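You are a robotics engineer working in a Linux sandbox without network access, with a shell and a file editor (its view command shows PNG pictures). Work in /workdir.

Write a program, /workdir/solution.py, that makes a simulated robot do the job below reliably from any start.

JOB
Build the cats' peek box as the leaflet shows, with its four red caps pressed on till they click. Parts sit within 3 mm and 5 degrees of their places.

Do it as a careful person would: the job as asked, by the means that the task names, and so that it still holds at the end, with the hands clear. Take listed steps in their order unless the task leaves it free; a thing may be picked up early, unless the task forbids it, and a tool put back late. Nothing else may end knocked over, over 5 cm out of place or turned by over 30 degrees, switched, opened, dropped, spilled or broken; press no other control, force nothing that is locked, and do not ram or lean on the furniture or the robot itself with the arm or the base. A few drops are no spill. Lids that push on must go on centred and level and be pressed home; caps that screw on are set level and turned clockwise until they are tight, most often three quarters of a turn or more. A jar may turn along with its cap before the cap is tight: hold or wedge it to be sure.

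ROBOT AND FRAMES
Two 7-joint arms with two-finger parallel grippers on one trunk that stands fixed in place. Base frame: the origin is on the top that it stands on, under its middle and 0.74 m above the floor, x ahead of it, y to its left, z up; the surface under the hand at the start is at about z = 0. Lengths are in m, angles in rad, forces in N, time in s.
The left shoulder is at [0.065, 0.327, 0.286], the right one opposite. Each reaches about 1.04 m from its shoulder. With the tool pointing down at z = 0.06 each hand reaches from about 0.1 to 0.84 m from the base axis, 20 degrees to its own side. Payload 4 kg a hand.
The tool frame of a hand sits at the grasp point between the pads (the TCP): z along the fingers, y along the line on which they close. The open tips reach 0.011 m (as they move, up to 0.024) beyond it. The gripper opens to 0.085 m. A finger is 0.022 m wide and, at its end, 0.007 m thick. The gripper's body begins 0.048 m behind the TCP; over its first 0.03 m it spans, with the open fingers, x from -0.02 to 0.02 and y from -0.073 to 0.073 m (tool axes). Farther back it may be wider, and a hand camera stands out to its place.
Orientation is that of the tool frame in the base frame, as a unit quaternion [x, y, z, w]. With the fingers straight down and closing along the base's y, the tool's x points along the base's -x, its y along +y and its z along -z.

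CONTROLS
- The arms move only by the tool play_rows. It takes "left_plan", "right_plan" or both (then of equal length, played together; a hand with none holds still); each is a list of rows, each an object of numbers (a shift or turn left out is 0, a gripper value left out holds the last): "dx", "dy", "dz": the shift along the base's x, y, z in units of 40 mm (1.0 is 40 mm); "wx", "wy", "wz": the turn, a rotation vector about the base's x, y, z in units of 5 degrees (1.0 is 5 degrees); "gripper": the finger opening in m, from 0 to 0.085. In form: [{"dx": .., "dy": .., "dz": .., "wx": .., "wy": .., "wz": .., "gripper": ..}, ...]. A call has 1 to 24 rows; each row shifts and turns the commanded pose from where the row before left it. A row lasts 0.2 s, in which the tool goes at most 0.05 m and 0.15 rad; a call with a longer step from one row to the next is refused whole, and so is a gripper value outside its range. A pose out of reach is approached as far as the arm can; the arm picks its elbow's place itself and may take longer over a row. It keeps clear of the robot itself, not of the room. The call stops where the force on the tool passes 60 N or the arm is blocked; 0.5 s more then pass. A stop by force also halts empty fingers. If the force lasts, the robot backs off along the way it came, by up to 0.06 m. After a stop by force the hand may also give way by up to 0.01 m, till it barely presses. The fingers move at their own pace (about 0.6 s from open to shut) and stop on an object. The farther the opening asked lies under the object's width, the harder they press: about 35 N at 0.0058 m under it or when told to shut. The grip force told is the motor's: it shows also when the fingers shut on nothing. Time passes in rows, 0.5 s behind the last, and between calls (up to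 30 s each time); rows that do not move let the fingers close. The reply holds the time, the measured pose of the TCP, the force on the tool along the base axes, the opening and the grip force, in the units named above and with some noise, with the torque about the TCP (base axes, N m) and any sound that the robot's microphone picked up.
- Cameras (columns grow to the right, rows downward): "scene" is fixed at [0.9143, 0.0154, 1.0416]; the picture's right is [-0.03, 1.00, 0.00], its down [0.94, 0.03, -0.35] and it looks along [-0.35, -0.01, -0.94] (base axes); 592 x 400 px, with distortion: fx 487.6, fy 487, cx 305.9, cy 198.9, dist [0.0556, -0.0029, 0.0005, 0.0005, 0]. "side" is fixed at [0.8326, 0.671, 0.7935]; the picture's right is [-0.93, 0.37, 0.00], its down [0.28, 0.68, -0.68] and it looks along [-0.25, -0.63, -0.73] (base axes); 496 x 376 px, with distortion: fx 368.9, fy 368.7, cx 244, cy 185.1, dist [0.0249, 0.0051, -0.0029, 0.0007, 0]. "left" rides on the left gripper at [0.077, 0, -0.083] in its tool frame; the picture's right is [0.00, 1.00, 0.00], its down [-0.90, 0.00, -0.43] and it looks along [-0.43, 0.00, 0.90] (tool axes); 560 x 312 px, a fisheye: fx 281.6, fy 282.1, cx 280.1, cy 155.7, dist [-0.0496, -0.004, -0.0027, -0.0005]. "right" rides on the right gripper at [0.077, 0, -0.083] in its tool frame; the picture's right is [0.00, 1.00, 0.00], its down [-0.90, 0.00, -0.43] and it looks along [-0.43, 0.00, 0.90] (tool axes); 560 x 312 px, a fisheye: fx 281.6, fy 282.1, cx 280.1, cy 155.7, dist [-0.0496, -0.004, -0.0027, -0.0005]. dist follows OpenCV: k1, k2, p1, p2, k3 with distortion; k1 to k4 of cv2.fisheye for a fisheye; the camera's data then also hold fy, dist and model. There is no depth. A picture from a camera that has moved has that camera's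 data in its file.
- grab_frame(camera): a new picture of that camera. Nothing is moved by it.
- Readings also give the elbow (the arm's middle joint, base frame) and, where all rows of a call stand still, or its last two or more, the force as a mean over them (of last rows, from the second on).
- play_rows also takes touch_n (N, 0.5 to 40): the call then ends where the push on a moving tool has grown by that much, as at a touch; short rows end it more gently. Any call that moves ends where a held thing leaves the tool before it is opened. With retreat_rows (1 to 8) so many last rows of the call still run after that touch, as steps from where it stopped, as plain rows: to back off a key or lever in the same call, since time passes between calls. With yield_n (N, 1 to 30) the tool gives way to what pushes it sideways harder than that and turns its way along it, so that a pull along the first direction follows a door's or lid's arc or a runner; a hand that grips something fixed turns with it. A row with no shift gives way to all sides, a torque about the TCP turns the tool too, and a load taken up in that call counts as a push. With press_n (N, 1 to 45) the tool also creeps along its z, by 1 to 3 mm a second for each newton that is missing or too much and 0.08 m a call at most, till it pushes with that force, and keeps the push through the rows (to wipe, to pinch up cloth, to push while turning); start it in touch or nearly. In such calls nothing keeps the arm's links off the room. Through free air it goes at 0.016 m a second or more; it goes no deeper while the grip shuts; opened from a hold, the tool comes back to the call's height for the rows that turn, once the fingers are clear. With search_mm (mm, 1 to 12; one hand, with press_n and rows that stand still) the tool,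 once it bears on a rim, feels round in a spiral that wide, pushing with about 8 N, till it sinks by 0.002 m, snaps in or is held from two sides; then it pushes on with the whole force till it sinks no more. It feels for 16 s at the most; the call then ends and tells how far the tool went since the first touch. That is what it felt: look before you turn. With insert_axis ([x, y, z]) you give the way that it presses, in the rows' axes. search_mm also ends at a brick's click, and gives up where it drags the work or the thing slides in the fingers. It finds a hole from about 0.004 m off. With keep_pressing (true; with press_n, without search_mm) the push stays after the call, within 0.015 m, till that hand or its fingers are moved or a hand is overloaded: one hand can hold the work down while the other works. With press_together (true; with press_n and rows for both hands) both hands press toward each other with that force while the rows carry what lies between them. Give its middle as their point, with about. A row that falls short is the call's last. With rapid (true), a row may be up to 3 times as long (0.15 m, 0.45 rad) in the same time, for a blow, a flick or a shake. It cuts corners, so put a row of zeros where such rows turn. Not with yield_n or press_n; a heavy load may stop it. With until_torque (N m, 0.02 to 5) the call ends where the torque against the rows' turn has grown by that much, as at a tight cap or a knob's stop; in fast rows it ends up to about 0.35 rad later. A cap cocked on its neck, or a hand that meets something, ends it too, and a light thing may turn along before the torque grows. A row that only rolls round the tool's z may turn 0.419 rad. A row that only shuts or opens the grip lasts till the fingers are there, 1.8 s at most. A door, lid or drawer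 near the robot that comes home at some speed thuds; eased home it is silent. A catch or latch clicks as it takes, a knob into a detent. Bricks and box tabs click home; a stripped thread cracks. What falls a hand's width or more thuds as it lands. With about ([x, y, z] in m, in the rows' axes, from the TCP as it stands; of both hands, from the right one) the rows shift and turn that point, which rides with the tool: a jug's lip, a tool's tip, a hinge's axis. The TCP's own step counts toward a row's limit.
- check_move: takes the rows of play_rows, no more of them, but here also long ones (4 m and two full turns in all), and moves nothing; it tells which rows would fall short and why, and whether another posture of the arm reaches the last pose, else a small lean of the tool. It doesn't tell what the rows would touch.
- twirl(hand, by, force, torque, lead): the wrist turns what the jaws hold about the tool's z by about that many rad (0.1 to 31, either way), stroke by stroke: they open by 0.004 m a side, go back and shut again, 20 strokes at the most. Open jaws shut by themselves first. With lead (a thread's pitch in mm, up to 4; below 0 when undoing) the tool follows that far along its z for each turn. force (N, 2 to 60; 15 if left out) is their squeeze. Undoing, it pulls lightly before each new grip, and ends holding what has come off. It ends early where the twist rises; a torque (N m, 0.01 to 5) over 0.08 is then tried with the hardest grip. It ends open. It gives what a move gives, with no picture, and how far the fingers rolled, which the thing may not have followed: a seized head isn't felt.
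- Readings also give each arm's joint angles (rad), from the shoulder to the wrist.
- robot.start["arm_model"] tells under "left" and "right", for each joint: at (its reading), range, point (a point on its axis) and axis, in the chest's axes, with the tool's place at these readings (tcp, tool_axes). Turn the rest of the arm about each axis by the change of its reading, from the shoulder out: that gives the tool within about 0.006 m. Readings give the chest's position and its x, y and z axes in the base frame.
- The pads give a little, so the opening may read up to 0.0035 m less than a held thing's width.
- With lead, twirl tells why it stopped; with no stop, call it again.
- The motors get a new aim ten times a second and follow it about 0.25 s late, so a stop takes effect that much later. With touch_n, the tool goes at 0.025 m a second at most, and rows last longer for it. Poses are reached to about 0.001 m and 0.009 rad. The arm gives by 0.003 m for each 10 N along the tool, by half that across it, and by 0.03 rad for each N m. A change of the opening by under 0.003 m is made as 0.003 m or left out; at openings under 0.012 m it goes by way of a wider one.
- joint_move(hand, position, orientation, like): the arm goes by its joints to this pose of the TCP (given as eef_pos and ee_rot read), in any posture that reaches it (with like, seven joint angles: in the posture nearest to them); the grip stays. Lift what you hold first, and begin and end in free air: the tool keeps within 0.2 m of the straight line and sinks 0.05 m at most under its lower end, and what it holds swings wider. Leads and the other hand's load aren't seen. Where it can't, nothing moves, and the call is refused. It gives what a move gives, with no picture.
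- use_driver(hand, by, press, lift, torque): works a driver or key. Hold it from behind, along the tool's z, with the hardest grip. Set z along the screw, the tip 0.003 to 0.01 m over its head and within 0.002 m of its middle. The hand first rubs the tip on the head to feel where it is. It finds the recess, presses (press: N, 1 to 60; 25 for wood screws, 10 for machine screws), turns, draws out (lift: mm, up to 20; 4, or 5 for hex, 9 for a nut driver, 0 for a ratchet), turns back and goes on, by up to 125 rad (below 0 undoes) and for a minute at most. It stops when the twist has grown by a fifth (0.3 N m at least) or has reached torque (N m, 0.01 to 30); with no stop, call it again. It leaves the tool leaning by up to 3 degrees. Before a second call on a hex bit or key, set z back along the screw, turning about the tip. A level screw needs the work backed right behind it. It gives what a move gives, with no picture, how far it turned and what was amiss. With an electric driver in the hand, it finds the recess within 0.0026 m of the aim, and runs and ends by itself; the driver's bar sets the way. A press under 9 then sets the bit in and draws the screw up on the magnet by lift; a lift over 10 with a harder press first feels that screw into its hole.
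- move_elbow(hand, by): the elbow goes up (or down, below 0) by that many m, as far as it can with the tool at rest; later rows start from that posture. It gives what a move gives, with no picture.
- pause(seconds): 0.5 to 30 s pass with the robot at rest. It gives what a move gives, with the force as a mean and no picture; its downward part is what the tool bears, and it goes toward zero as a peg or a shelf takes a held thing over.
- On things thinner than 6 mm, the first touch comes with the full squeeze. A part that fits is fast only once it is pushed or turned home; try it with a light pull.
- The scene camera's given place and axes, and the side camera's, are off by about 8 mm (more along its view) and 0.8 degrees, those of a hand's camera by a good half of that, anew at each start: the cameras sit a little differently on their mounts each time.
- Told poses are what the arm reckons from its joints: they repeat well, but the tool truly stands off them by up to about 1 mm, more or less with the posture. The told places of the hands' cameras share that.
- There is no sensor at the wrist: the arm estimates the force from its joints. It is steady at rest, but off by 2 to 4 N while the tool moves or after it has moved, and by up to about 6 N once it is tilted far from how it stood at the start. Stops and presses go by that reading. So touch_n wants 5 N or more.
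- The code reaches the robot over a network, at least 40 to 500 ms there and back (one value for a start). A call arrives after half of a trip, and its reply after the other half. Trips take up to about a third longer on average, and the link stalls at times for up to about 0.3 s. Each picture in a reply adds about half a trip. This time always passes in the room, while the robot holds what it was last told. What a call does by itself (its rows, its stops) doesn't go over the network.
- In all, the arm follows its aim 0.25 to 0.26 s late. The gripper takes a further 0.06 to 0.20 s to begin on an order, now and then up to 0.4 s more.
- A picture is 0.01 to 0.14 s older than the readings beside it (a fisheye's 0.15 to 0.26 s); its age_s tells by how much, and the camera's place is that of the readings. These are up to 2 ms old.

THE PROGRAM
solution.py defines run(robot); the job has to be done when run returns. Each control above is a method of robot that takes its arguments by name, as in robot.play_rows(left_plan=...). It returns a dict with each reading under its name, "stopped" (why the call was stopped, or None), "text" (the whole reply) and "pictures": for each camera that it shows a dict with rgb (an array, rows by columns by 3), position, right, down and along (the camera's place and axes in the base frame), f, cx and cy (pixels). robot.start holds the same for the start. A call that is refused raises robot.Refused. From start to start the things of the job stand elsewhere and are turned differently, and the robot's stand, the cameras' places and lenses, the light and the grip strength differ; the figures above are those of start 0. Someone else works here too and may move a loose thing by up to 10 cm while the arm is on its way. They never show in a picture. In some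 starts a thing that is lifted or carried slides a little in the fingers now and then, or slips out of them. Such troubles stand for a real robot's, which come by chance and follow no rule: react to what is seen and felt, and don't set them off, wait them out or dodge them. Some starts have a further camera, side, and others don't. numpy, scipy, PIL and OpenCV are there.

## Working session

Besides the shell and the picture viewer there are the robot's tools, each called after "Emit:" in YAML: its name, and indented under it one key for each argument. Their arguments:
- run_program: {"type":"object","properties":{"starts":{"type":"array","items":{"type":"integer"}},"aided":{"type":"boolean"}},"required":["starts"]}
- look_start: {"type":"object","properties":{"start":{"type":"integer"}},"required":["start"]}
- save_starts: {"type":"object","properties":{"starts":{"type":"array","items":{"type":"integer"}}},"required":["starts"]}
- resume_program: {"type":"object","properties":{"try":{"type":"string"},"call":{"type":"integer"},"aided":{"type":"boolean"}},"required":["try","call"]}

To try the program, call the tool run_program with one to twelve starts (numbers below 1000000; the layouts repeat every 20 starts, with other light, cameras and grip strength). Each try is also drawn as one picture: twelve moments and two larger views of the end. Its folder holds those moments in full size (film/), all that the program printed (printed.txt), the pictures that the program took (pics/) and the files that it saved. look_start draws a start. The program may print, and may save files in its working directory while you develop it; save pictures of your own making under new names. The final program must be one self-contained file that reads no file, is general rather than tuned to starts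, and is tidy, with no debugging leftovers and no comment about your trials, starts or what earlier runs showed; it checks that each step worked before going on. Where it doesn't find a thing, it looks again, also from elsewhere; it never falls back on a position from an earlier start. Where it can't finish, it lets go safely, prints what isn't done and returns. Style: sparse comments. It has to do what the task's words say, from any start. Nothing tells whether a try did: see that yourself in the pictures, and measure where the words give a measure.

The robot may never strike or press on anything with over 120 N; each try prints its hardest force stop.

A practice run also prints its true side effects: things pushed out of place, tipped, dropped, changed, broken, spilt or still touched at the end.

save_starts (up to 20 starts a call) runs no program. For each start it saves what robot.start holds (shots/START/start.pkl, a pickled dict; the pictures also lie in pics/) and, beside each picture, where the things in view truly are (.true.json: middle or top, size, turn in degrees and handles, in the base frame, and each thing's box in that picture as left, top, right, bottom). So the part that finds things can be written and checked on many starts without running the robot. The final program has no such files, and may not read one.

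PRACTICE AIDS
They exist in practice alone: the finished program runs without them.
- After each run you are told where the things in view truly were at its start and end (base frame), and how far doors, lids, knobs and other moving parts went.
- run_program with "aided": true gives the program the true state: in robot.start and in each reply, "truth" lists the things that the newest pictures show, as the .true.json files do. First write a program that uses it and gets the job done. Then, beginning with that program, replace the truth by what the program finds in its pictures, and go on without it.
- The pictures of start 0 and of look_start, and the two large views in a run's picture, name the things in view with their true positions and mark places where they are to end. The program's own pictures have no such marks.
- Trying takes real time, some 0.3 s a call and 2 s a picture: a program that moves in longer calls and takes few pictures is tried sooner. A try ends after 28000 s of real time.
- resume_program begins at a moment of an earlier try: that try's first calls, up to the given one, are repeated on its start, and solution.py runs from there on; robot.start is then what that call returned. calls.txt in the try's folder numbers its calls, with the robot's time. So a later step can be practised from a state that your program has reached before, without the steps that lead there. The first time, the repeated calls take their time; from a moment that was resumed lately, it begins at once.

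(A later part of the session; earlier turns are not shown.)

```bash
cd /workdir && cat src/c_vision.py src/d_search.py
```

```text
# ---------------------------------------------------------------- model fitting

# Each colour is a line and a width in the plane of log(red / green) and log(green / blue).
COLOURS = {'blue': (-0.16, -0.17, -0.03, -0.01, 0.07), 'green': (-0.8, 0.1, -0.25, 0.14, 0.16),
           'red': (0.62, 0.08, 1.15, 0.2, 0.17), 'orange': (0.53, 0.38, 0.76, 1.1, 0.1),
           'yellow': (0.08, 0.62, 0.27, 1.5, 0.12), 'brown': (0.14, 0.2, 0.45, 0.7, 0.16),
           'pale': (0.05, 0.25, 0.24, 0.48, 0.09), 'white': (0.04, 0.05, 0.19, 0.26, 0.08)}
LATTICE = np.array(list(itertools.product((-1, 0, 1), repeat=3)))


class Thing:
    """A shape at a pose, given in the base frame or in its parent's (another thing, or a hand's name)."""

    def __init__(self, shape, local, parent=None):
        self.shape, self.local, self.parent = shape, local, parent

    def frame(self, tools=None):
        if self.parent is None:
            return np.eye(4)
        return tools[self.parent] if isinstance(self.parent, str) else self.parent.at(tools)

    def at(self, tools=None):
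        return self.frame(tools) @ self.local

    def centre(self, tools=None):
        return apply(self.at(tools), self.shape.middle[None])[0]

    def chain(self):
        return [self] + (self.parent.chain() if isinstance(self.parent, Thing) else [])


class Mount:
    """How a camera truly sits, from where it is said to."""

    def __init__(self):
        self.local = np.eye(4)


class View:
    def __init__(self, picture, side=None, mount=None):
        self.side, self.mount, self.tools = side, mount or Mount(), {}
        self.robot_boxes = Boxes(np.zeros((0, 4, 4)), np.zeros((0, 3)))
        self.rgb = picture['rgb'].astype(np.float32)
        self.size = np.array(self.rgb.shape[1::-1])
        axes = np.column_stack([picture[k] for k in ('right', 'down', 'along')])
        self.told = pose(picture['position'], rot(rotvec(axes)))
        self.focal = np.array([picture['f'], picture.get('fy', picture['f'])])
        self.centre = np.array([picture['cx'], picture['cy']])
        self.dist, self.fisheye = picture.get('dist', np.zeros(5)), picture.get('model') == 'fisheye'
        self.local, self.maps = np.eye(4), {}

    def eye(self, riding=False):
        """The camera's pose; the arm's own error does not count for what rides on the same hand."""
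        return self.told @ self.mount.local @ (np.eye(4) if riding else self.local)

    def pixels(self, q):
        d = self.dist
        if self.fisheye:
            r = np.hypot(q[..., 0], q[..., 1]) + 1e-9
            t = np.minimum(np.arctan2(r, q[..., 2]), 1.5)
            t2 = t * t
            xy = q[..., :2] * (t * (1 + t2 * (d[0] + t2 * (d[1] + t2 * (d[2] + t2 * d[3])))) / r)[..., None]
        else:
            xy = np.clip(q[..., :2] / np.maximum(q[..., 2:], 0.01), -1.5, 1.5)
            r2 = (xy * xy).sum(-1, keepdims=True)
            tangent = np.array([d[3], d[2]])
            xy = xy * (1 + r2 * (d[0] + r2 * (d[1] + r2 * d[4])) + 2 * (xy @ tangent)[..., None]) + r2 * tangent
        return xy * self.focal + self.centre

    def project(self, points):
        eye = self.eye()
        return self.pixels((points - eye[:3, 3]) @ eye[:3, :3])

    def shows(self, uv, margin=4):
        framed = ((uv > margin) & (uv < self.size - 1 - margin)).all(-1)
        return framed & (np.linalg.norm(uv - self.centre, axis=-1) < 276 - margin) if self.fisheye else framed

    def sample(self, image, uv):
        flat_uv = uv.reshape(-1, 2).astype(np.float32)
        padded = np.pad(flat_uv, ((0, -len(flat_uv) % 512), (0, 0))).reshape(-1, 512, 2)
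        out = cv2.remap(image, padded, None, cv2.INTER_LINEAR, borderMode=cv2.BORDER_REPLICATE)
        return out.reshape(-1, *image.shape[2:])[:len(flat_uv)].reshape(*uv.shape[:-1], *image.shape[2:])

    def tint(self, colour):
        """How well each pixel's hue and saturation suit a colour."""
        logs = np.log(cv2.GaussianBlur(self.rgb, (0, 0), 0.8) + 12)
        a0, b0, a1, b1, width = COLOURS[colour]
        a, b = logs[..., 0] - logs[..., 1] - a0, logs[..., 1] - logs[..., 2] - b0
        t = np.clip((a * (a1 - a0) + b * (b1 - b0)) / ((a1 - a0) ** 2 + (b1 - b0) ** 2), 0, 1)
        suits = 1 / (1 + (((a - t * (a1 - a0)) ** 2 + (b - t * (b1 - b0)) ** 2) / width ** 2) ** 2)
        if colour == 'brown':
            # Posts have much the hue of the table: only their many edges set them apart.
            slope = np.hypot(cv2.Scharr(logs[..., 1], -1, 1, 0), cv2.Scharr(logs[..., 1], -1, 0, 1)) / 16
            suits *= np.minimum(cv2.GaussianBlur(np.minimum(slope, 0.25), (0, 0), 5) / 0.09, 1)
        return suits

    def open_sight(self):
        """The pixels that the robot's own hands do not cover."""
        if 'open' not in self.maps:
            mask = self.shows(np.dstack(np.meshgrid(*map(np.arange, self.size))), 2).astype(np.uint8)
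            for points in apply(self.robot_boxes.poses, LATTICE * self.robot_boxes.half[:, None]):
                points = points[(points - self.told[:3, 3]) @ self.told[:3, 2] > 0.01]
                if len(points) > 3:
                    cv2.fillConvexPoly(mask, cv2.convexHull(self.project(points).astype(np.int32)), 0)
            self.maps['open'] = mask > 0
        return self.maps['open']

    def cells(self, uv):
        u, v = (np.clip(uv[..., i] + 0.5, 0, self.size[i] - 1).astype(np.intp) for i in (0, 1))
        return v, u

    def edge_map(self, blur):
        """For eight directions, how much more edge runs that way at a pixel than around it."""
        if blur not in self.maps:
            smooth = cv2.GaussianBlur(self.rgb, (0, 0), 0.7)
            gx, gy = (cv2.Scharr(smooth, -1, *d) / (16 * (smooth.mean(2, keepdims=True) + 40))
                      for d in ((1, 0), (0, 1)))
            c, s = (cv2.GaussianBlur(t.sum(2), (0, 0), 0.7) for t in (gy * gy - gx * gx, -2 * gx * gy))
            power = np.hypot(c, s) + 1e-9
            layers = []
            for angle in np.arange(8) * math.pi / 4:
                edge = power / (power + 0.008) * np.maximum((c * math.cos(angle) + s * math.sin(angle)) / power, 0) ** 2
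                layers.append(cv2.GaussianBlur(edge, (0, 0), blur) - 0.7 * cv2.blur(edge, (31, 31)))
            self.maps[blur] = (np.dstack(layers) * 120).astype(np.int8)
        return self.maps[blur]

    def steps_across(self, uv, normal, reach):
        """Offsets and strengths of the colour steps on each short line across an expected edge."""
        at = np.arange(-reach - 1.5, reach + 1.6, 0.5)
        along = normal[:, ::-1] * (1, -1)
        grid = (uv[:, None, None] + at[:, None, None] * normal[:, None, None]
                + np.array([-1.5, -0.5, 0.5, 1.5])[:, None] * along[:, None, None])
        profile = ndimage.gaussian_filter1d(self.sample(self.rgb, grid).mean(2), 1.0, axis=1, mode='nearest')
        slope = np.linalg.norm(profile[:, 3:-1] - profile[:, 1:-3], axis=-1)
        before, here, after = slope[:, :-2], slope[:, 1:-1], slope[:, 2:]
        peak = (here > before) & (here >= after)
        where = at[3:-3] + 0.25 * (before - after) / np.minimum(before - 2 * here + after, -1e-6)
        contrast = here / (profile[:, 3:-3].mean(-1) + 40)
        return np.where(peak, where, 0), np.where(peak, contrast, 0)


class Sighting:
    """The edge points of one thing that one view can see."""

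    def __init__(self, view, thing, others):
        self.view, self.thing = view, thing
        self.riding = thing.chain()[-1].parent == view.side
        eye, T = view.eye(self.riding), thing.at(view.tools)
        points, along = thing.shape.edges(apply(inv(T), eye[None, :3, 3])[0])
        self.points, self.along = points, along
        uv, _, _, length = self.image()
        keep = view.shows(uv) & (length > 0.2)
        if keep.any():
            world = apply(T, points[keep])
            keep[keep] = ~(others.hides(eye[:3, 3], world, 0.6 * MM) | view.robot_boxes.hides(eye[:3, 3], world, 0))
        self.points, self.along = points[keep], along[keep]
        self.share = np.minimum(1, length[keep] * thing.shape.step / MM / 4)

    def image(self):
        T = inv(self.view.eye(self.riding)) @ self.thing.at(self.view.tools)
        q = apply(T, self.points)
        uv = self.view.pixels(q)
        ahead = self.view.pixels(q + self.along @ T[:3, :3].T * 0.01 * MM) - uv
        return uv, unit(ahead)[:, ::-1] * (1, -1), q, np.linalg.norm(ahead, axis=1) * 100

    def match(self, spread):
        """Offset of the likeliest picture edge from each model point, and the trust in it."""
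        uv, normal, q, _ = self.image()
        where, contrast = self.view.steps_across(uv, normal, math.ceil(2.5 * spread))
        odds = np.minimum(contrast / 0.04, 5) ** 2 * np.exp(-0.5 * (where / spread) ** 2)
        best = odds.argmax(1)[:, None]
        trust = np.take_along_axis(odds, best, 1)[:, 0] / (odds.sum(1) + 1)
        return np.take_along_axis(where, best, 1)[:, 0], trust, uv, normal, q

    def support(self):
        gap, trust = self.match(1.0)[:2]
        return (trust * np.exp(-0.5 * (gap / 0.9) ** 2)) @ self.share, self.share.sum()

    def equations(self, spread):
        gap, trust, uv, normal, q = self.match(spread)
        view, eye = self.view, self.view.eye(self.riding)
        slope = np.einsum('nkj,nj->nk', view.pixels(q[:, None] + np.eye(3) * 1e-5) - uv[:, None], normal) * 1e5
        by_eye = -np.c_[slope, np.cross(q, slope)]
        blocks = {view.mount: by_eye} if self.riding else {view.mount: by_eye, view: by_eye}
        for link in self.thing.chain():
            to_parent = inv(link.frame(view.tools)) @ eye
            push = slope @ to_parent[:3, :3].T
            blocks[link] = np.c_[push, np.cross(apply(to_parent, q) - link.local[:3, 3], push)]
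        return blocks, gap, trust * self.share / (1 + (gap / (0.6 * spread)) ** 2)


def sightings(views, things, scene):
    found = []
    for view in views:
        others = Boxes.join(t.shape.core.at(t.at(view.tools)) for t in {*scene, *things})
        found += [Sighting(view, thing, others) for thing in things]
    return [s for s in found if len(s.points) > 3]


def sigma(x, y, z, rx, ry, rz):
    """Spreads of a pose, from mm and degrees."""
    return np.r_[np.array([x, y, z]) * MM, np.radians([rx, ry, rz])]


def fit(views, things, free, scene=(), spreads=(3, 2.2, 1.6, 1.2, 1, 0.8, 0.8)):
    """Lays the things' edges on the pictures by moving all that free names, within the spreads it gives."""
    slots = {key: slice(6 * i, 6 * i + 6) for i, key in enumerate(free)}
    before = {key: key.local.copy() if isinstance(key, Thing) else np.eye(4) for key in free}
    prior = np.concatenate([free[key] for key in free]) ** -2.0
    for i, spread in enumerate(spreads):
        if i % 3 == 0:
            seen = sightings(views, things, scene)
        H = np.diag(prior)
        g = prior * np.concatenate([offset(before[key], key.local) for key in free])
        for s in seen:
            blocks, gap, weight = s.equations(spread)
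            keys = [key for key in blocks if key in slots]
            if keys:
                index = np.concatenate([np.r_[slots[key]] for key in keys])
                J = np.hstack([blocks[key] for key in keys])
                weighted = J.T * weight * 1.5
                H[np.ix_(index, index)] += weighted @ J
                g[index] += weighted @ gap
        move = np.linalg.solve(H, g)
        for key in free:
            key.local = nudged(key.local, move[slots[key]])
    doubt = np.sqrt(np.diag(np.linalg.inv(H)))
    return {key: doubt[slots[key]] for key in free}


def support(views, thing, scene=()):
    """The share of a thing's edges in view that the pictures bear out, and how many are in view."""
    total = sum((np.array(s.support()) for s in sightings(views, [thing], scene)), np.zeros(2))
    return total[0] / (total[1] + 5), total[1]


def pooled_support(views, things, scene):
    total = sum((np.array(s.support()) for s in sightings(views, things, scene)), np.zeros(2))
    return total[0] / (total[1] + 5)


# ---------------------------------------------------------------- searching

ANYHOW = sigma(6, 6, 6, 8, 8, 8)
RANDOM = np.random.default_rng(1)


class ColourField:
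    """How well each spot in a block of space agrees with a colour in all the views that show it."""

    def __init__(self, views, colour, lo, hi, solids, cell=0.006):
        self.lo, self.cell = np.array(lo, float), cell
        axes = [np.arange(a, b, cell, dtype=np.float32) for a, b in zip(lo, hi)]
        self.spots = np.stack(np.meshgrid(*axes, indexing='ij'), -1)
        total, count = np.zeros((2, *self.spots.shape[:-1]), np.float32)
        for view in views:
            at = view.cells(view.project(self.spots))
            total += (view.tint(colour) * view.open_sight())[at]
            count += view.open_sight()[at]
        self.value = total / (count + 0.4)
        likely = self.value > 0.3
        self.value[likely] *= solids.distance(self.spots[likely]) > 0

    def at(self, points):
        index = np.moveaxis((points - self.lo) / self.cell, -1, 0)
        return ndimage.map_coordinates(self.value, index, order=1, mode='nearest')

    def draw(self, count):
        weight = np.maximum(self.value.ravel().astype(float) - 0.35, 1e-4) ** 2
        spots = self.spots.reshape(-1, 3)[RANDOM.choice(len(weight), count, p=weight / weight.sum())]
        return spots + RANDOM.uniform(-0.5, 0.5, (count, 3)) * self.cell


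class EdgeField:
    """The edges in some views that known things do not account for."""

    def __init__(self, views, scene):
        self.views, self.maps = views, {}
        known = {view: np.zeros((*view.size[::-1], 8), np.uint8) for view in views}
        for s in sightings(views, scene, scene):
            uv, normal, _, length = s.image()
            run = normal[:, ::-1] * (-1, 1)
            for way, side in itertools.product((-0.33, 0, 0.33), (-1, 0, 1)):
                at = s.view.cells(uv + run * (length * way * s.thing.shape.step / MM)[:, None])
                known[s.view][(*at, (heading(run) + side) % 8)] = 1
        for view in views:
            taken = cv2.dilate(known[view], np.ones((5, 5))) > 0
            for blur in (2.0, 1.0):
                self.maps[view, blur] = np.where(taken, np.int8(0), view.edge_map(blur))

    def scores(self, shape, poses, blur, points):
        """Edge support of each pose; it takes support in every direction to score well."""
        which = np.random.default_rng(0).permutation(np.flatnonzero(shape.kind != HOLLOW))[:points]
        group = abs(shape.along[which]).argmax(1)
        total, count = np.zeros((2, len(poses) * 3))
        back = inv(poses)
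        for view in self.views:
            eye = view.eye()
            near = np.flatnonzero(view.shows(view.project(middle(shape, poses)), -30))
            k, n = np.nonzero(shape.facing(back[near, :3, :3] @ eye[:3, 3] + back[near, :3, 3], which))
            T = (inv(eye) @ poses[near]).astype(np.float32)
            q = apply(T, shape.points[which].astype(np.float32))[k, n]
            uv = view.pixels(q)
            run = view.pixels(q + (shape.along[which] @ np.swapaxes(T[:, :3, :3], 1, 2))[k, n] * MM) - uv
            at, slot = view.cells(uv), near[k] * 3 + group[n]
            weight = view.open_sight()[at] * np.hypot(run[:, 0], run[:, 1])
            total += np.bincount(slot, self.maps[view, blur][(*at, heading(run))] * weight, len(total))
            count += np.bincount(slot, weight, len(total))
        total, count = total.reshape(-1, 3) / 120, count.reshape(-1, 3)
        overall = total.sum(1) / (count.sum(1) + 20)
        return (overall + ((total + 8 * overall[:, None]) / (count + 8)).min(1)) * (1 + blur) / 2


def heading(run):
    return np.round(np.arctan2(run[:, 1], run[:, 0]) * 8 / math.pi).astype(int) % 8


def resting_turns(shape):
    """The ways in which a part can stand or lie by itself on a level top."""
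    if shape in (FLOOR, LID, BOARD):
        return [np.eye(3)]
    lying = [turn(EX, 90), turn(EX, -90)]
    if shape is POST:
        return [np.eye(3), np.eye(3), *lying, turn(EY, 90), turn(EY, -90)]
    return [np.eye(3), turn(EX, 180), *lying]


def lowest(shape, R):
    if shape is CAP:
        r, z = shape.profile.T
        return (R[..., 2, 2, None] * z - np.hypot(R[..., 2, 0], R[..., 2, 1])[..., None] * r).min(-1)
    return (R[..., 2, :] @ shape.hull.corners().reshape(-1, 3).T).min(-1)


def placed(shape, middles, R):
    poses = np.tile(np.eye(4), (len(R), 1, 1))
    poses[:, :3, :3], poses[:, :3, 3] = R, middles - R @ shape.middle
    return poses


def middle(shape, poses):
    return poses[..., :3, 3] + poses[..., :3, :3] @ shape.middle


def distinct(shape, poses, scores, count, room):
    """The best poses whose extents differ by more than room."""
    order = np.argsort(-scores)
    ends = (poses[:, :3, :3] * (shape.hi - shape.middle))[order]
    spread = np.einsum('nij,nkj->nik', ends, ends).reshape(-1, 9) / shape.radius
    marks, chosen = np.c_[middle(shape, poses)[order], spread * 0.6], []
    left = np.ones(len(order), bool)
    while left.any() and len(chosen) < count:
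        chosen.append(left.argmax())
        left &= np.linalg.norm(marks - marks[chosen[-1]], axis=1) > room
    return order[chosen]


def search(views, shape, centre, reach, scene, seeds=(), tumbled=False, count=8):
    """Likely poses of a shape whose middle is within reach (x, y) of a centre, resting level unless tumbled."""
    span = np.r_[np.array(reach) + shape.radius, 0]
    solids, edges = Boxes.join(t.shape.core.at(t.at()) for t in scene), EdgeField(views, scene)
    top = 0.125 if tumbled else 0.095
    field = ColourField(views, shape.colour, centre * (1, 1, 0) - span + 0.002 * EZ,
                        centre * (1, 1, 0) + span + top * EZ, solids)

    def tint(poses):
        return np.minimum(field.at(apply(poses, shape.filling)).mean(-1), 0.75)

    def score(poses, blur, points):
        parts = np.array_split(poses, len(poses) // 1500 + 1)
        return np.concatenate([edges.scores(shape, part, blur, points) for part in parts]) + 0.6 * tint(poses)

    ground, drawn = Relief(solids), []
    for _ in range(8 if tumbled else 4):
        draws = 20000
        if tumbled:
            R = Rotation.random(draws, RANDOM).as_matrix()
        else:
            rests = np.array(resting_turns(shape))
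            R = rot(RANDOM.uniform(0, 2 * math.pi, (draws, 1)) * EZ) @ rests[RANDOM.integers(len(rests), size=draws)]
        seen_at = shape.filling[RANDOM.integers(len(shape.filling), size=draws)] - shape.middle
        poses = placed(shape, field.draw(draws) - np.einsum('nij,nj->ni', R, seen_at), R)
        if not tumbled:
            poses[:, 2, 3] = np.quantile(ground.at(apply(poses, shape.filling)), 0.9, axis=1) - lowest(shape, R)
        poses = poses[(poses[:, 2, 3] + lowest(shape, R) > -0.004)
                      & (abs(middle(shape, poses) - centre)[:, :2] < reach).all(1)]
        liking = tint(poses) + RANDOM.uniform(0, 0.1, len(poses))
        drawn.append(poses[liking > max(np.sort(liking)[-4000:][0], liking.max() - 0.35)])
    poses = np.concatenate(drawn + [np.reshape(seeds, (-1, 4, 4))])
    scores = score(poses, 2.0, 50)
    for kept, size, blur in ((120, 4, 2.0), (70, 3, 2.0), (50, 2.5, 1.0), (30, 2, 1.0), (20, 1.5, 1.0), (14, 1, 1.0)):
        poses = np.repeat(poses[distinct(shape, poses, scores, kept, 0.009)], 24, 0)
        freedom = np.ones(6) if tumbled or size < 2.2 else np.array([1, 1, 0, 0, 0, 1])
        jolt = RANDOM.normal(size=(len(poses), 6)) * freedom * size * MM * RANDOM.uniform(0.3, 1.3, (len(poses), 1))
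        jolt[::24] = 0
        poses = placed(shape, middle(shape, poses) + jolt[:, :3],
                       rot(jolt[:, 3:] * 1.5 / shape.radius) @ poses[:, :3, :3])
        scores = score(poses, blur, 90)
    return list(poses[distinct(shape, poses, scores, count, 0.014)])


def lookalikes(shape, T):
    """The poses in which a part fills the same space but differs in its details."""
    if shape is POST:
        about = np.array([0, 0, 0.0405])
        turns = [turn(EX, flip) @ turn(EZ, 90 * k) for flip in (0, 180) for k in range(4)]
    else:
        about = shape.middle
        turns = [np.eye(3)] + [turn(EX, 180)] * (shape in (CAP, LONG_DIVIDER, SHORT_DIVIDER))
    return [T @ pose(about - R @ about, R) for R in turns]


def merit(views, thing, scene):
    share, seen = support(views, thing, scene)
    return (share - 0.4) * seen


def levelled(shape, T, within):
    """The pose with its slight tilt taken out, if that is under so many degrees."""
    up = max((R[2] for R in resting_turns(shape)), key=lambda up: T[2, :3] @ up)
    if shape is CAP and abs(T[2, 2]) < 0.7:
        up = unit(T[2, :3] * (1, 1, 0))
    if T[2, :3] @ up < math.cos(math.radians(within)):
        return None
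    return placed(shape, middle(shape, T), (swing(T[:3, :3] @ up, EZ) @ T[:3, :3])[None])[0]


def refine(views, thing, scene):
    """Fits a loose thing, in the best of its lookalike poses and level if it is all but so; gives its support."""
    shape = thing.shape
    fit(views, [thing], {thing: ANYHOW}, scene, (2.5, 1.8, 1.3, 1))
    thing.local = max(lookalikes(shape, thing.local), key=lambda T: merit(views, Thing(shape, T), scene))
    fit(views, [thing], {thing: ANYHOW}, scene, (1.3, 1, 0.8))
    level = levelled(shape, thing.local, max(1.2, 0.12 / shape.radius))
    if level is not None:
        thing.local = level
        fit(views, [thing], {thing: sigma(3, 3, 3, 0.05, 0.05, 4)}, scene, (1.3, 1, 0.8))
    return support(views, thing, scene)[0]
```

```bash
cd /workdir && cat src/e_arm.py src/f_room.py
```

```text
# ---------------------------------------------------------------- arms

UPPER_ARM, FOREARM, WRIST_TO_TCP = 0.4208, 0.3143, 0.3096
WIDE_OPEN = 0.085
ROW_KEYS = ('dx', 'dy', 'dz', 'wx', 'wy', 'wz')
ROW_UNITS = np.repeat([0.04, math.radians(5)], 3)


class Setback(Exception):
    """A step did not go as planned."""


class Lost(Setback):
    """A part is not where it was."""

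    def __init__(self, shape, near):
        super().__init__(f'lost a {shape.name}')
        self.shape, self.near = shape, near


def tip_reach(width):
    return math.sqrt(0.0575 ** 2 - (width / 2 - 0.0055) ** 2) - 0.0335


def gripper(width):
    """The hand as boxes in its tool frame: the two pads first, the camera and the wrist last."""
    h, t = width / 2 / MM, tip_reach(width) / MM
    links = [(-11, 11, h, h + 7.5, t - 37.5, t), (-19.5, 19.5, h, h + 15, t - 52, t - 37.5),
             (-14, 14, h + 15, h + 31, t - 60, t - 44), (-19.5, 19.5, min(h, 12), max(h + 31, 62), -95, t - 52)]
    return Boxes.spans(*[(x0, x1, s * y0, s * y1, z0, z1) for x0, x1, y0, y1, z0, z1 in links for s in (-1, 1)],
                       (-20, 20, -30, 30, -95, -48), (-62, 38, -43, 43, -150, -80), (30, 98, -16, 16, -125, -79),
                       (-47, 76, -50, 50, -180, -125), (-47, 47, -47, 47, -330, -180))


def glide(A, B, count, long_way=False):
    """Poses on the straight line from A to B, leaning and turning evenly."""
    (lean0, yaw0), (lean1, yaw1) = lean_and_yaw(A[:3, :3]), lean_and_yaw(B[:3, :3])
    by = wrapped(yaw1 - yaw0)
    by -= math.copysign(2 * math.pi, by) * long_way
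    f = (np.arange(count)[:, None] + 1) / count
    poses = np.tile(np.eye(4), (count, 1, 1))
    poses[:, :3, 3] = A[:3, 3] + f * (B[:3, 3] - A[:3, 3])
    poses[:, :3, :3] = rot(lean0 + f * (lean1 - lean0)) @ rot((yaw0 + f * by) * EZ) @ DOWN
    return poses


def wrapped(angle):
    return (angle + math.pi) % (2 * math.pi) - math.pi


def as_rows(start, poses):
    return [dict(zip(ROW_KEYS, map(float, offset(B, A) / ROW_UNITS))) for A, B in zip([start, *poses], poses)]


def paced(start, poses, step=0.04, spin=0.14):
    """The same path in steps that one row each can take."""
    rows = []
    for A, B in zip([start, *poses], poses):
        d = offset(B, A)
        count = max(1, math.ceil(max(np.linalg.norm(d[:3]) / step, np.linalg.norm(d[3:]) / spin) - 1e-6))
        rows += [nudged(A, d * (k + 1) / count) for k in range(count)]
    return rows


def backed(tools, by):
    return shifted(tools, -by * tools[..., :3, 2])


def leaning(tools):
    return np.arccos(np.clip(-tools[..., 2, 2], -1, 1))


class Arm:
    def __init__(self, room, side):
        self.room, self.side, self.outward = room, side, 1 if side == 'left' else -1
        start = room.robot.start
        model = start['arm_model'][side]
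        chest = pose(start['chest position'], np.transpose(start['chest axes']))
        self.shoulder = apply(chest, np.array([[*model['point'][0][:2], model['point'][1][2]]]))[0]
        self.first_sign = np.sign(model['axis'][0][2])
        self.last_sign = np.sign(np.dot(model['axis'][6], model['tool_axes'][2]))
        self.mount, self.held, self.grip, self.failures = Mount(), None, 0.0, []
        self.aim = self.at()
        self.camera = inv(self.aim) @ View(start['pictures'][side]).told

    def read(self, name):
        return self.room.readings[f'{self.side}_{name}']

    def at(self):
        return pose(self.read('eef_pos'), Rotation.from_quat(self.read('ee_rot')).as_matrix())

    def width(self):
        return float(np.clip(self.read('grip_width'), 0, WIDE_OPEN))

    def holds(self, width):
        return self.read('grip_force') > 5 and abs(self.width() - width) < 0.0035

    def posture(self, poses):
        """With the elbow up: the wrist's distance from the shoulder, its bend and its roll."""
        z = poses[..., :3, 2]
        line = poses[..., :3, 3] - WRIST_TO_TCP * z - self.shoulder
        far = np.linalg.norm(line, axis=-1, keepdims=True)
        along = (UPPER_ARM ** 2 - FOREARM ** 2 + far ** 2) / (2 * far)
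        up = unit(EZ - line * line[..., 2:] / far ** 2)
        forearm = unit(line * (1 - along / far) - up * np.sqrt(np.maximum(UPPER_ARM ** 2 - along ** 2, 0)))
        hinge = np.cross(z, forearm)
        roll = np.arctan2((hinge * poses[..., :3, 0]).sum(-1), (hinge * poses[..., :3, 1]).sum(-1))
        return far[..., 0], np.arccos(np.clip((forearm * z).sum(-1), -1, 1)), roll

    def strain(self, poses):
        """0 for easy poses, more near the joints' ends, infinite out of reach."""
        far, bend, roll = self.posture(poses)
        cost = (np.maximum(far - 0.67, 0) * 15 + np.maximum(bend - 1.7, 0) * 3 + np.maximum(0.5 - bend, 0) * 3
                + np.maximum(abs(roll) - 2.4, 0) * 2)
        return np.where((far < 0.72) & (far > 0.27) & (bend < 1.96) & (bend > 0.15) & (abs(roll) < 2.9), cost, np.inf)

    def long_way(self, goal):
        """Whether the wrist has to turn the long way round to get to a pose."""
        roll = np.unwrap(self.posture(np.array([self.aim, *glide(self.aim, goal, 12)]))[2])
        now = self.read('joint angles')[6] * self.last_sign
        return abs(now + wrapped(roll[0] - now) + roll[-1] - roll[0]) > math.pi

    def play(self, poses, grip=None, rest=0, **options):
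        """Plays one row to each pose and then rests; gives why the arm stopped, if it did."""
        rows = as_rows(self.aim, poses) + [{} for _ in range(rest)]
        if grip is not None:
            rows[0]['gripper'] = float(np.clip(grip, 0, WIDE_OPEN))
        for i in range(0, len(rows), 24):
            stopped = self.room.call('play_rows', **{f'{self.side}_plan': rows[i:i + 24]}, **options)['stopped']
            if stopped or self.held and not self.holds(self.grip):
                break
        self.aim = poses[-1] if len(poses) else self.aim
        shift, angle = apart(self.aim, self.at())
        if stopped or shift > 1.2 * MM or angle > 0.6:
            self.aim = self.at()
        return stopped

    def slide(self, goal, step=0.03, **options):
        return self.play(paced(self.aim, [goal], step), **options)

    def steer(self, goal, step, **options):
        """Slides to a pose, making up for how far the hand now stands off its aim."""
        self.aim = self.at()
        return self.slide(goal, step, **options)

    def set_grip(self, width):
        self.play([], width, rest=1)

    def reaches(self, poses):
        every = math.ceil(len(poses) / 24)
        rows = as_rows(self.aim, list(poses)[::-every][::-1])
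        return 'fall short' not in self.room.robot.check_move(**{f'{self.side}_plan': rows})['text']

    def repose(self, T):
        """Goes to a pose by the joints, ending in the usual elbow-up posture."""
        _, bend, roll = self.posture(T)
        line = T[:3, 3] - WRIST_TO_TCP * T[:3, 2] - self.shoulder
        like = [self.first_sign * math.atan2(line[1], line[0]), 0.6, 0, 1.5, 0, bend, self.last_sign * roll]
        self.room.call('joint_move', hand=self.side, position=T[:3, 3].tolist(), like=list(map(float, like)),
                       orientation=Rotation.from_matrix(T[:3, :3]).as_quat().tolist())
        self.aim = self.at()


# ---------------------------------------------------------------- moving about and looking

CLEARANCE = 0.015
OVER_ALL_PARTS = 0.1
LOOKS = np.array([turn(EZ, yaw) @ DOWN @ turn(EY, lean)
                  for yaw in range(0, 360, 30) for lean in (70, 55, 15, 0, -15, -30, -45)])
DETOURS = np.array(list(itertools.product(np.arange(0.36, 0.7, 0.055), np.arange(-0.42, 0.5, 0.07))))


def surroundings(mat):
    """The table, the leaflet that leans behind the mat, and what stands past the table's right end."""
    foot = mat[0, 3] - 0.18
    leaflet = Boxes.spans((-200, 0, -330, 330, -20, 340)).at(pose((foot, 0, 0), turn(EY, -35)))
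    beyond = Boxes.spans((-100, 1100, -1200, -625, 0, 180)).at(pose((0, mat[1, 3], 0)))
    return Boxes.join([Boxes.spans((-200, 1100, -1200, 1200, -50, 0)), leaflet, beyond])


class Room:
    """The robot, with what it knows of the things around it."""

    def __init__(self, robot):
        self.robot, self.readings = robot, robot.start
        self.arms = [Arm(self, 'left'), Arm(self, 'right')]
        self.things, self.floor = [], None
        self.limits = surroundings(flat(0.55, 0, 0))

    def call(self, name, **arguments):
        try:
            self.readings = getattr(self.robot, name)(**arguments)
        except self.robot.Refused as refusal:
            raise Setback(f'a move was refused: {refusal}') from None
        return self.readings

    def other(self, arm):
        return self.arms[arm is self.arms[0]]

    def tools(self):
        return {arm.side: arm.at() for arm in self.arms}

    def standing(self, *without):
        return [t for t in self.things if t not in without and not isinstance(t.parent, str)]

    def loose(self, shape):
        return [t for t in self.things if t.shape is shape and t.parent is not self.floor]

    def built(self):
        return [t for t in self.things if self.floor in t.chain()]

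    def obstacles(self, *without):
        return Boxes.join([self.limits] + [t.shape.hull.at(t.at()) for t in self.standing(*without)])

    def bulk(self, arm, width=None):
        """A hand and what it holds, in the tool frame."""
        hand = gripper(arm.width() if width is None else width)
        return Boxes.join([hand, arm.held.shape.hull.at(arm.held.local)]) if arm.held else hand

    def leeway(self, arm, poses, sinking=0.0):
        """The gap from a hand at each pose to the other hand, which may yet sink by so much."""
        other = self.other(arm)
        there = Boxes.join(self.bulk(other).at(shifted(other.at(), -by * EZ)) for by in {0, sinking / 2, sinking})
        return self.bulk(arm).at(poses).gap(there, 0.05)

    def crowded(self, arm, poses, sinking=0.0):
        """Whether the other arm is too near to each pose."""
        there = self.other(arm).at()
        wrists = backed(poses, WRIST_TO_TCP)[..., 1, 3] - backed(there, WRIST_TO_TCP)[1, 3]
        return ((wrists * arm.outward < 0.2) | ((poses[..., 1, 3] - there[1, 3]) * arm.outward < 0.03)
                | (self.leeway(arm, poses, sinking) < 0.035))

    def route(self, arm, goal, opening):
        """A way to a pose over all that stands between; a load is kept low, and off the box and the table's edge."""
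        start, load = arm.aim, arm.held
        relief = Relief(self.obstacles(), CLEARANCE)
        dots = Boxes.join([self.bulk(arm), self.bulk(arm, opening).pick(slice(6))]).dotted(0.025)
        long_way = arm.long_way(goal)
        spin = apart(glide(start, goal, 8, long_way)[0], start)[1] * 8
        direct = np.linalg.norm(goal[:2, 3] - start[:2, 3])
        extra = np.linalg.norm(DETOURS - start[:2, 3], axis=1) + np.linalg.norm(DETOURS - goal[:2, 3], axis=1) - direct
        found = []
        for via in [(start[:2, 3] + goal[:2, 3]) / 2, *DETOURS[extra < (0.25 if load else -1)]]:
            corners = np.array([start[:2, 3], via, goal[:2, 3]])
            marks = np.r_[0, np.cumsum(np.linalg.norm(np.diff(corners, axis=0), axis=1) + 1e-9)]
            count = math.ceil(max(marks[-1] / 0.024, spin / 7.5, 1))
            poses = np.array([start, *glide(start, goal, count, long_way)])
            for axis in (0, 1):
                poses[:, axis, 3] = np.interp(np.linspace(0, marks[-1], count + 1), marks, corners[:, axis])
            points = apply(poses, dots)
            ground = np.maximum(relief.at(points), 0 if load else OVER_ALL_PARTS)
            needed = poses[:, 2, 3] + (ground + CLEARANCE - points[..., 2]).max(1)
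            needed = ndimage.maximum_filter1d(needed, 3, mode='nearest')
            if not load:
                needed = np.maximum(needed, poses[:, 2, 3])
            steps = abs(np.arange(count + 1) - np.arange(count + 1)[:, None])
            needed[[0, -1]] = np.maximum(needed[[0, -1]], poses[[0, -1], 2, 3])
            poses[:, 2, 3] = (needed - 0.02 * steps).max(1)
            cost = 100 * (arm.posture(poses)[0] > 0.722).mean() + marks[-1]
            if load:
                centres = apply(poses, apply(load.local, load.shape.middle[None]))[:, 0]
                over_box = (abs(apply(inv(self.floor.at()), centres)[:, :2]) < FLOOR.hi[:2] + 0.01).all(1)
                risk = 12 * centres[:, 2] + 4 * over_box + 30 * np.maximum(centres[:, 0] - 0.66, 0)
                cost += risk.mean() * max(marks[-1], spin / 400)
            found.append((cost, [poses[0], *poses, poses[-1], goal]))
        return np.array(min(found, key=lambda way: way[0])[1])

    def travel(self, arm, goal, opening=None, make_way=True):
        """Takes a hand to a pose in free air; the other one makes way if it is empty."""
        other = self.other(arm)
        path = self.route(arm, goal, opening)
        if make_way and not other.held and self.crowded(arm, path).any():
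            self.park(other)
        if other.held and self.leeway(arm, path[2:]).min() < 0.015:
            raise Setback(f'the {other.side} hand is in the way')
        if not arm.reaches(path):
            high = shifted(goal, max(0, 0.25 - goal[2, 3]) * EZ)
            self.check(arm, arm.slide(shifted(arm.aim, max(0, 0.25 - arm.aim[2, 3]) * EZ)))
            arm.repose(high if np.isfinite(arm.strain(high)) else path[-2])
            path = self.route(arm, goal, opening)
        self.check(arm, arm.play(paced(arm.aim, path), opening, rest=2))
        shift, angle = apart(arm.at(), goal)
        if shift > 0.008 or angle > 3:
            raise Setback(f'the {arm.side} hand fell short of its goal')

    def check(self, arm, stopped=None):
        """Raises a setback where the hand has lost its load or was stopped."""
        if arm.held and not arm.holds(arm.grip):
            part, arm.held = arm.held, None
            self.things.remove(part)
            raise Lost(part.shape, part.centre(self.tools()))
        if stopped:
            raise Setback(stopped)

    def park(self, arm):
        rest = tool_pose((0.42, arm.outward * 0.52, 0.28), arm.outward * 60)
        if apart(arm.aim, rest)[0] > 0.01:
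            self.travel(arm, rest, make_way=False)

    def snap(self, arm):
        view = View(self.robot.grab_frame(camera=arm.side)['pictures'][arm.side], arm.side, arm.mount)
        view.tools = {**self.tools(), arm.side: view.told @ inv(arm.camera)}
        view.robot_boxes = Boxes.join(gripper(a.width()).pick(slice(9 if a is arm else None)).at(view.tools[a.side])
                                      for a in self.arms).grown(MM)
        return view

    def viewpoints(self, arm, thing, distance, taken, sinking):
        """Poses for a hand's camera to look at a thing from, and how poor each one is."""
        other, T = self.other(arm), shifted(thing.at(self.tools()), -sinking / 2 * EZ)
        target = middle(thing.shape, T)
        R = np.repeat(LOOKS, 4, 0)
        far = np.tile([1, 1.25, 1.55, 1.9], len(LOOKS))
        rays = R @ arm.camera[:3, 2]
        eyes = target - rays * distance * far[:, None]
        tools = np.array([pose(eye - r @ arm.camera[:3, 3], r) for eye, r in zip(eyes, R)])
        roll = arm.posture(tools)[2] - arm.posture(arm.aim)[2]
        cost = (arm.strain(tools) + 2.5 * (far - 1) + leaning(tools) + 0.15 * abs(roll)
                + np.linalg.norm(tools[:, :3, 3] - arm.aim[:3, 3], axis=1))
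        faces = 1 / (thing.shape.hi - thing.shape.lo)
        cost += 2 * (1 - abs(rays @ T[:3, :3]) @ faces / np.linalg.norm(faces))
        for view in taken:
            cost += 3 * np.exp((rays @ unit(target - view.eye()[:3, 3]) - 1) * 5)
        blockers = [self.limits] + [t.shape.core.at(t.at()) for t in self.standing(thing)]
        if other.held:
            blockers.append(gripper(other.width()).at(shifted(other.at(), -sinking / 2 * EZ)))
        blockers = Boxes.join(blockers)
        cost += 4 * np.mean([blockers.hides(spot, eyes, 0) for spot in apply(T, thing.shape.filling[:12])], 0)
        hands = gripper(arm.width()).at(tools)
        unfit = (hands.gap(self.obstacles()) < 0.025) | (hands.corners()[..., 2].min((1, 2)) < OVER_ALL_PARTS + 0.005)
        crowded = self.crowded(arm, tools, sinking)
        cost = np.where(unfit | crowded & bool(other.held), np.inf, cost + 0.4 * crowded)
        return [(c, arm, tool) for c, tool in zip(cost, tools) if np.isfinite(c)]

    def look_at(self, thing, distance, taken=(), arms=None, sinking=0.0):
        """A new picture of a thing, from a side that the views taken so far lack."""
        options = [option for arm in arms or self.arms if not arm.held
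                   for option in self.viewpoints(arm, thing, distance, taken, sinking)]
        for _, arm, tool in sorted(options, key=lambda option: option[0])[:8]:
            with contextlib.suppress(Setback):
                self.travel(arm, tool)
                return self.snap(arm)
        raise Setback(f'there is no view of the {thing.shape.name}')

    def look_round(self, thing, distance, count, arms=None):
        views = []
        for _ in range(count):
            views.append(self.look_at(thing, distance, views, arms))
        return views
```

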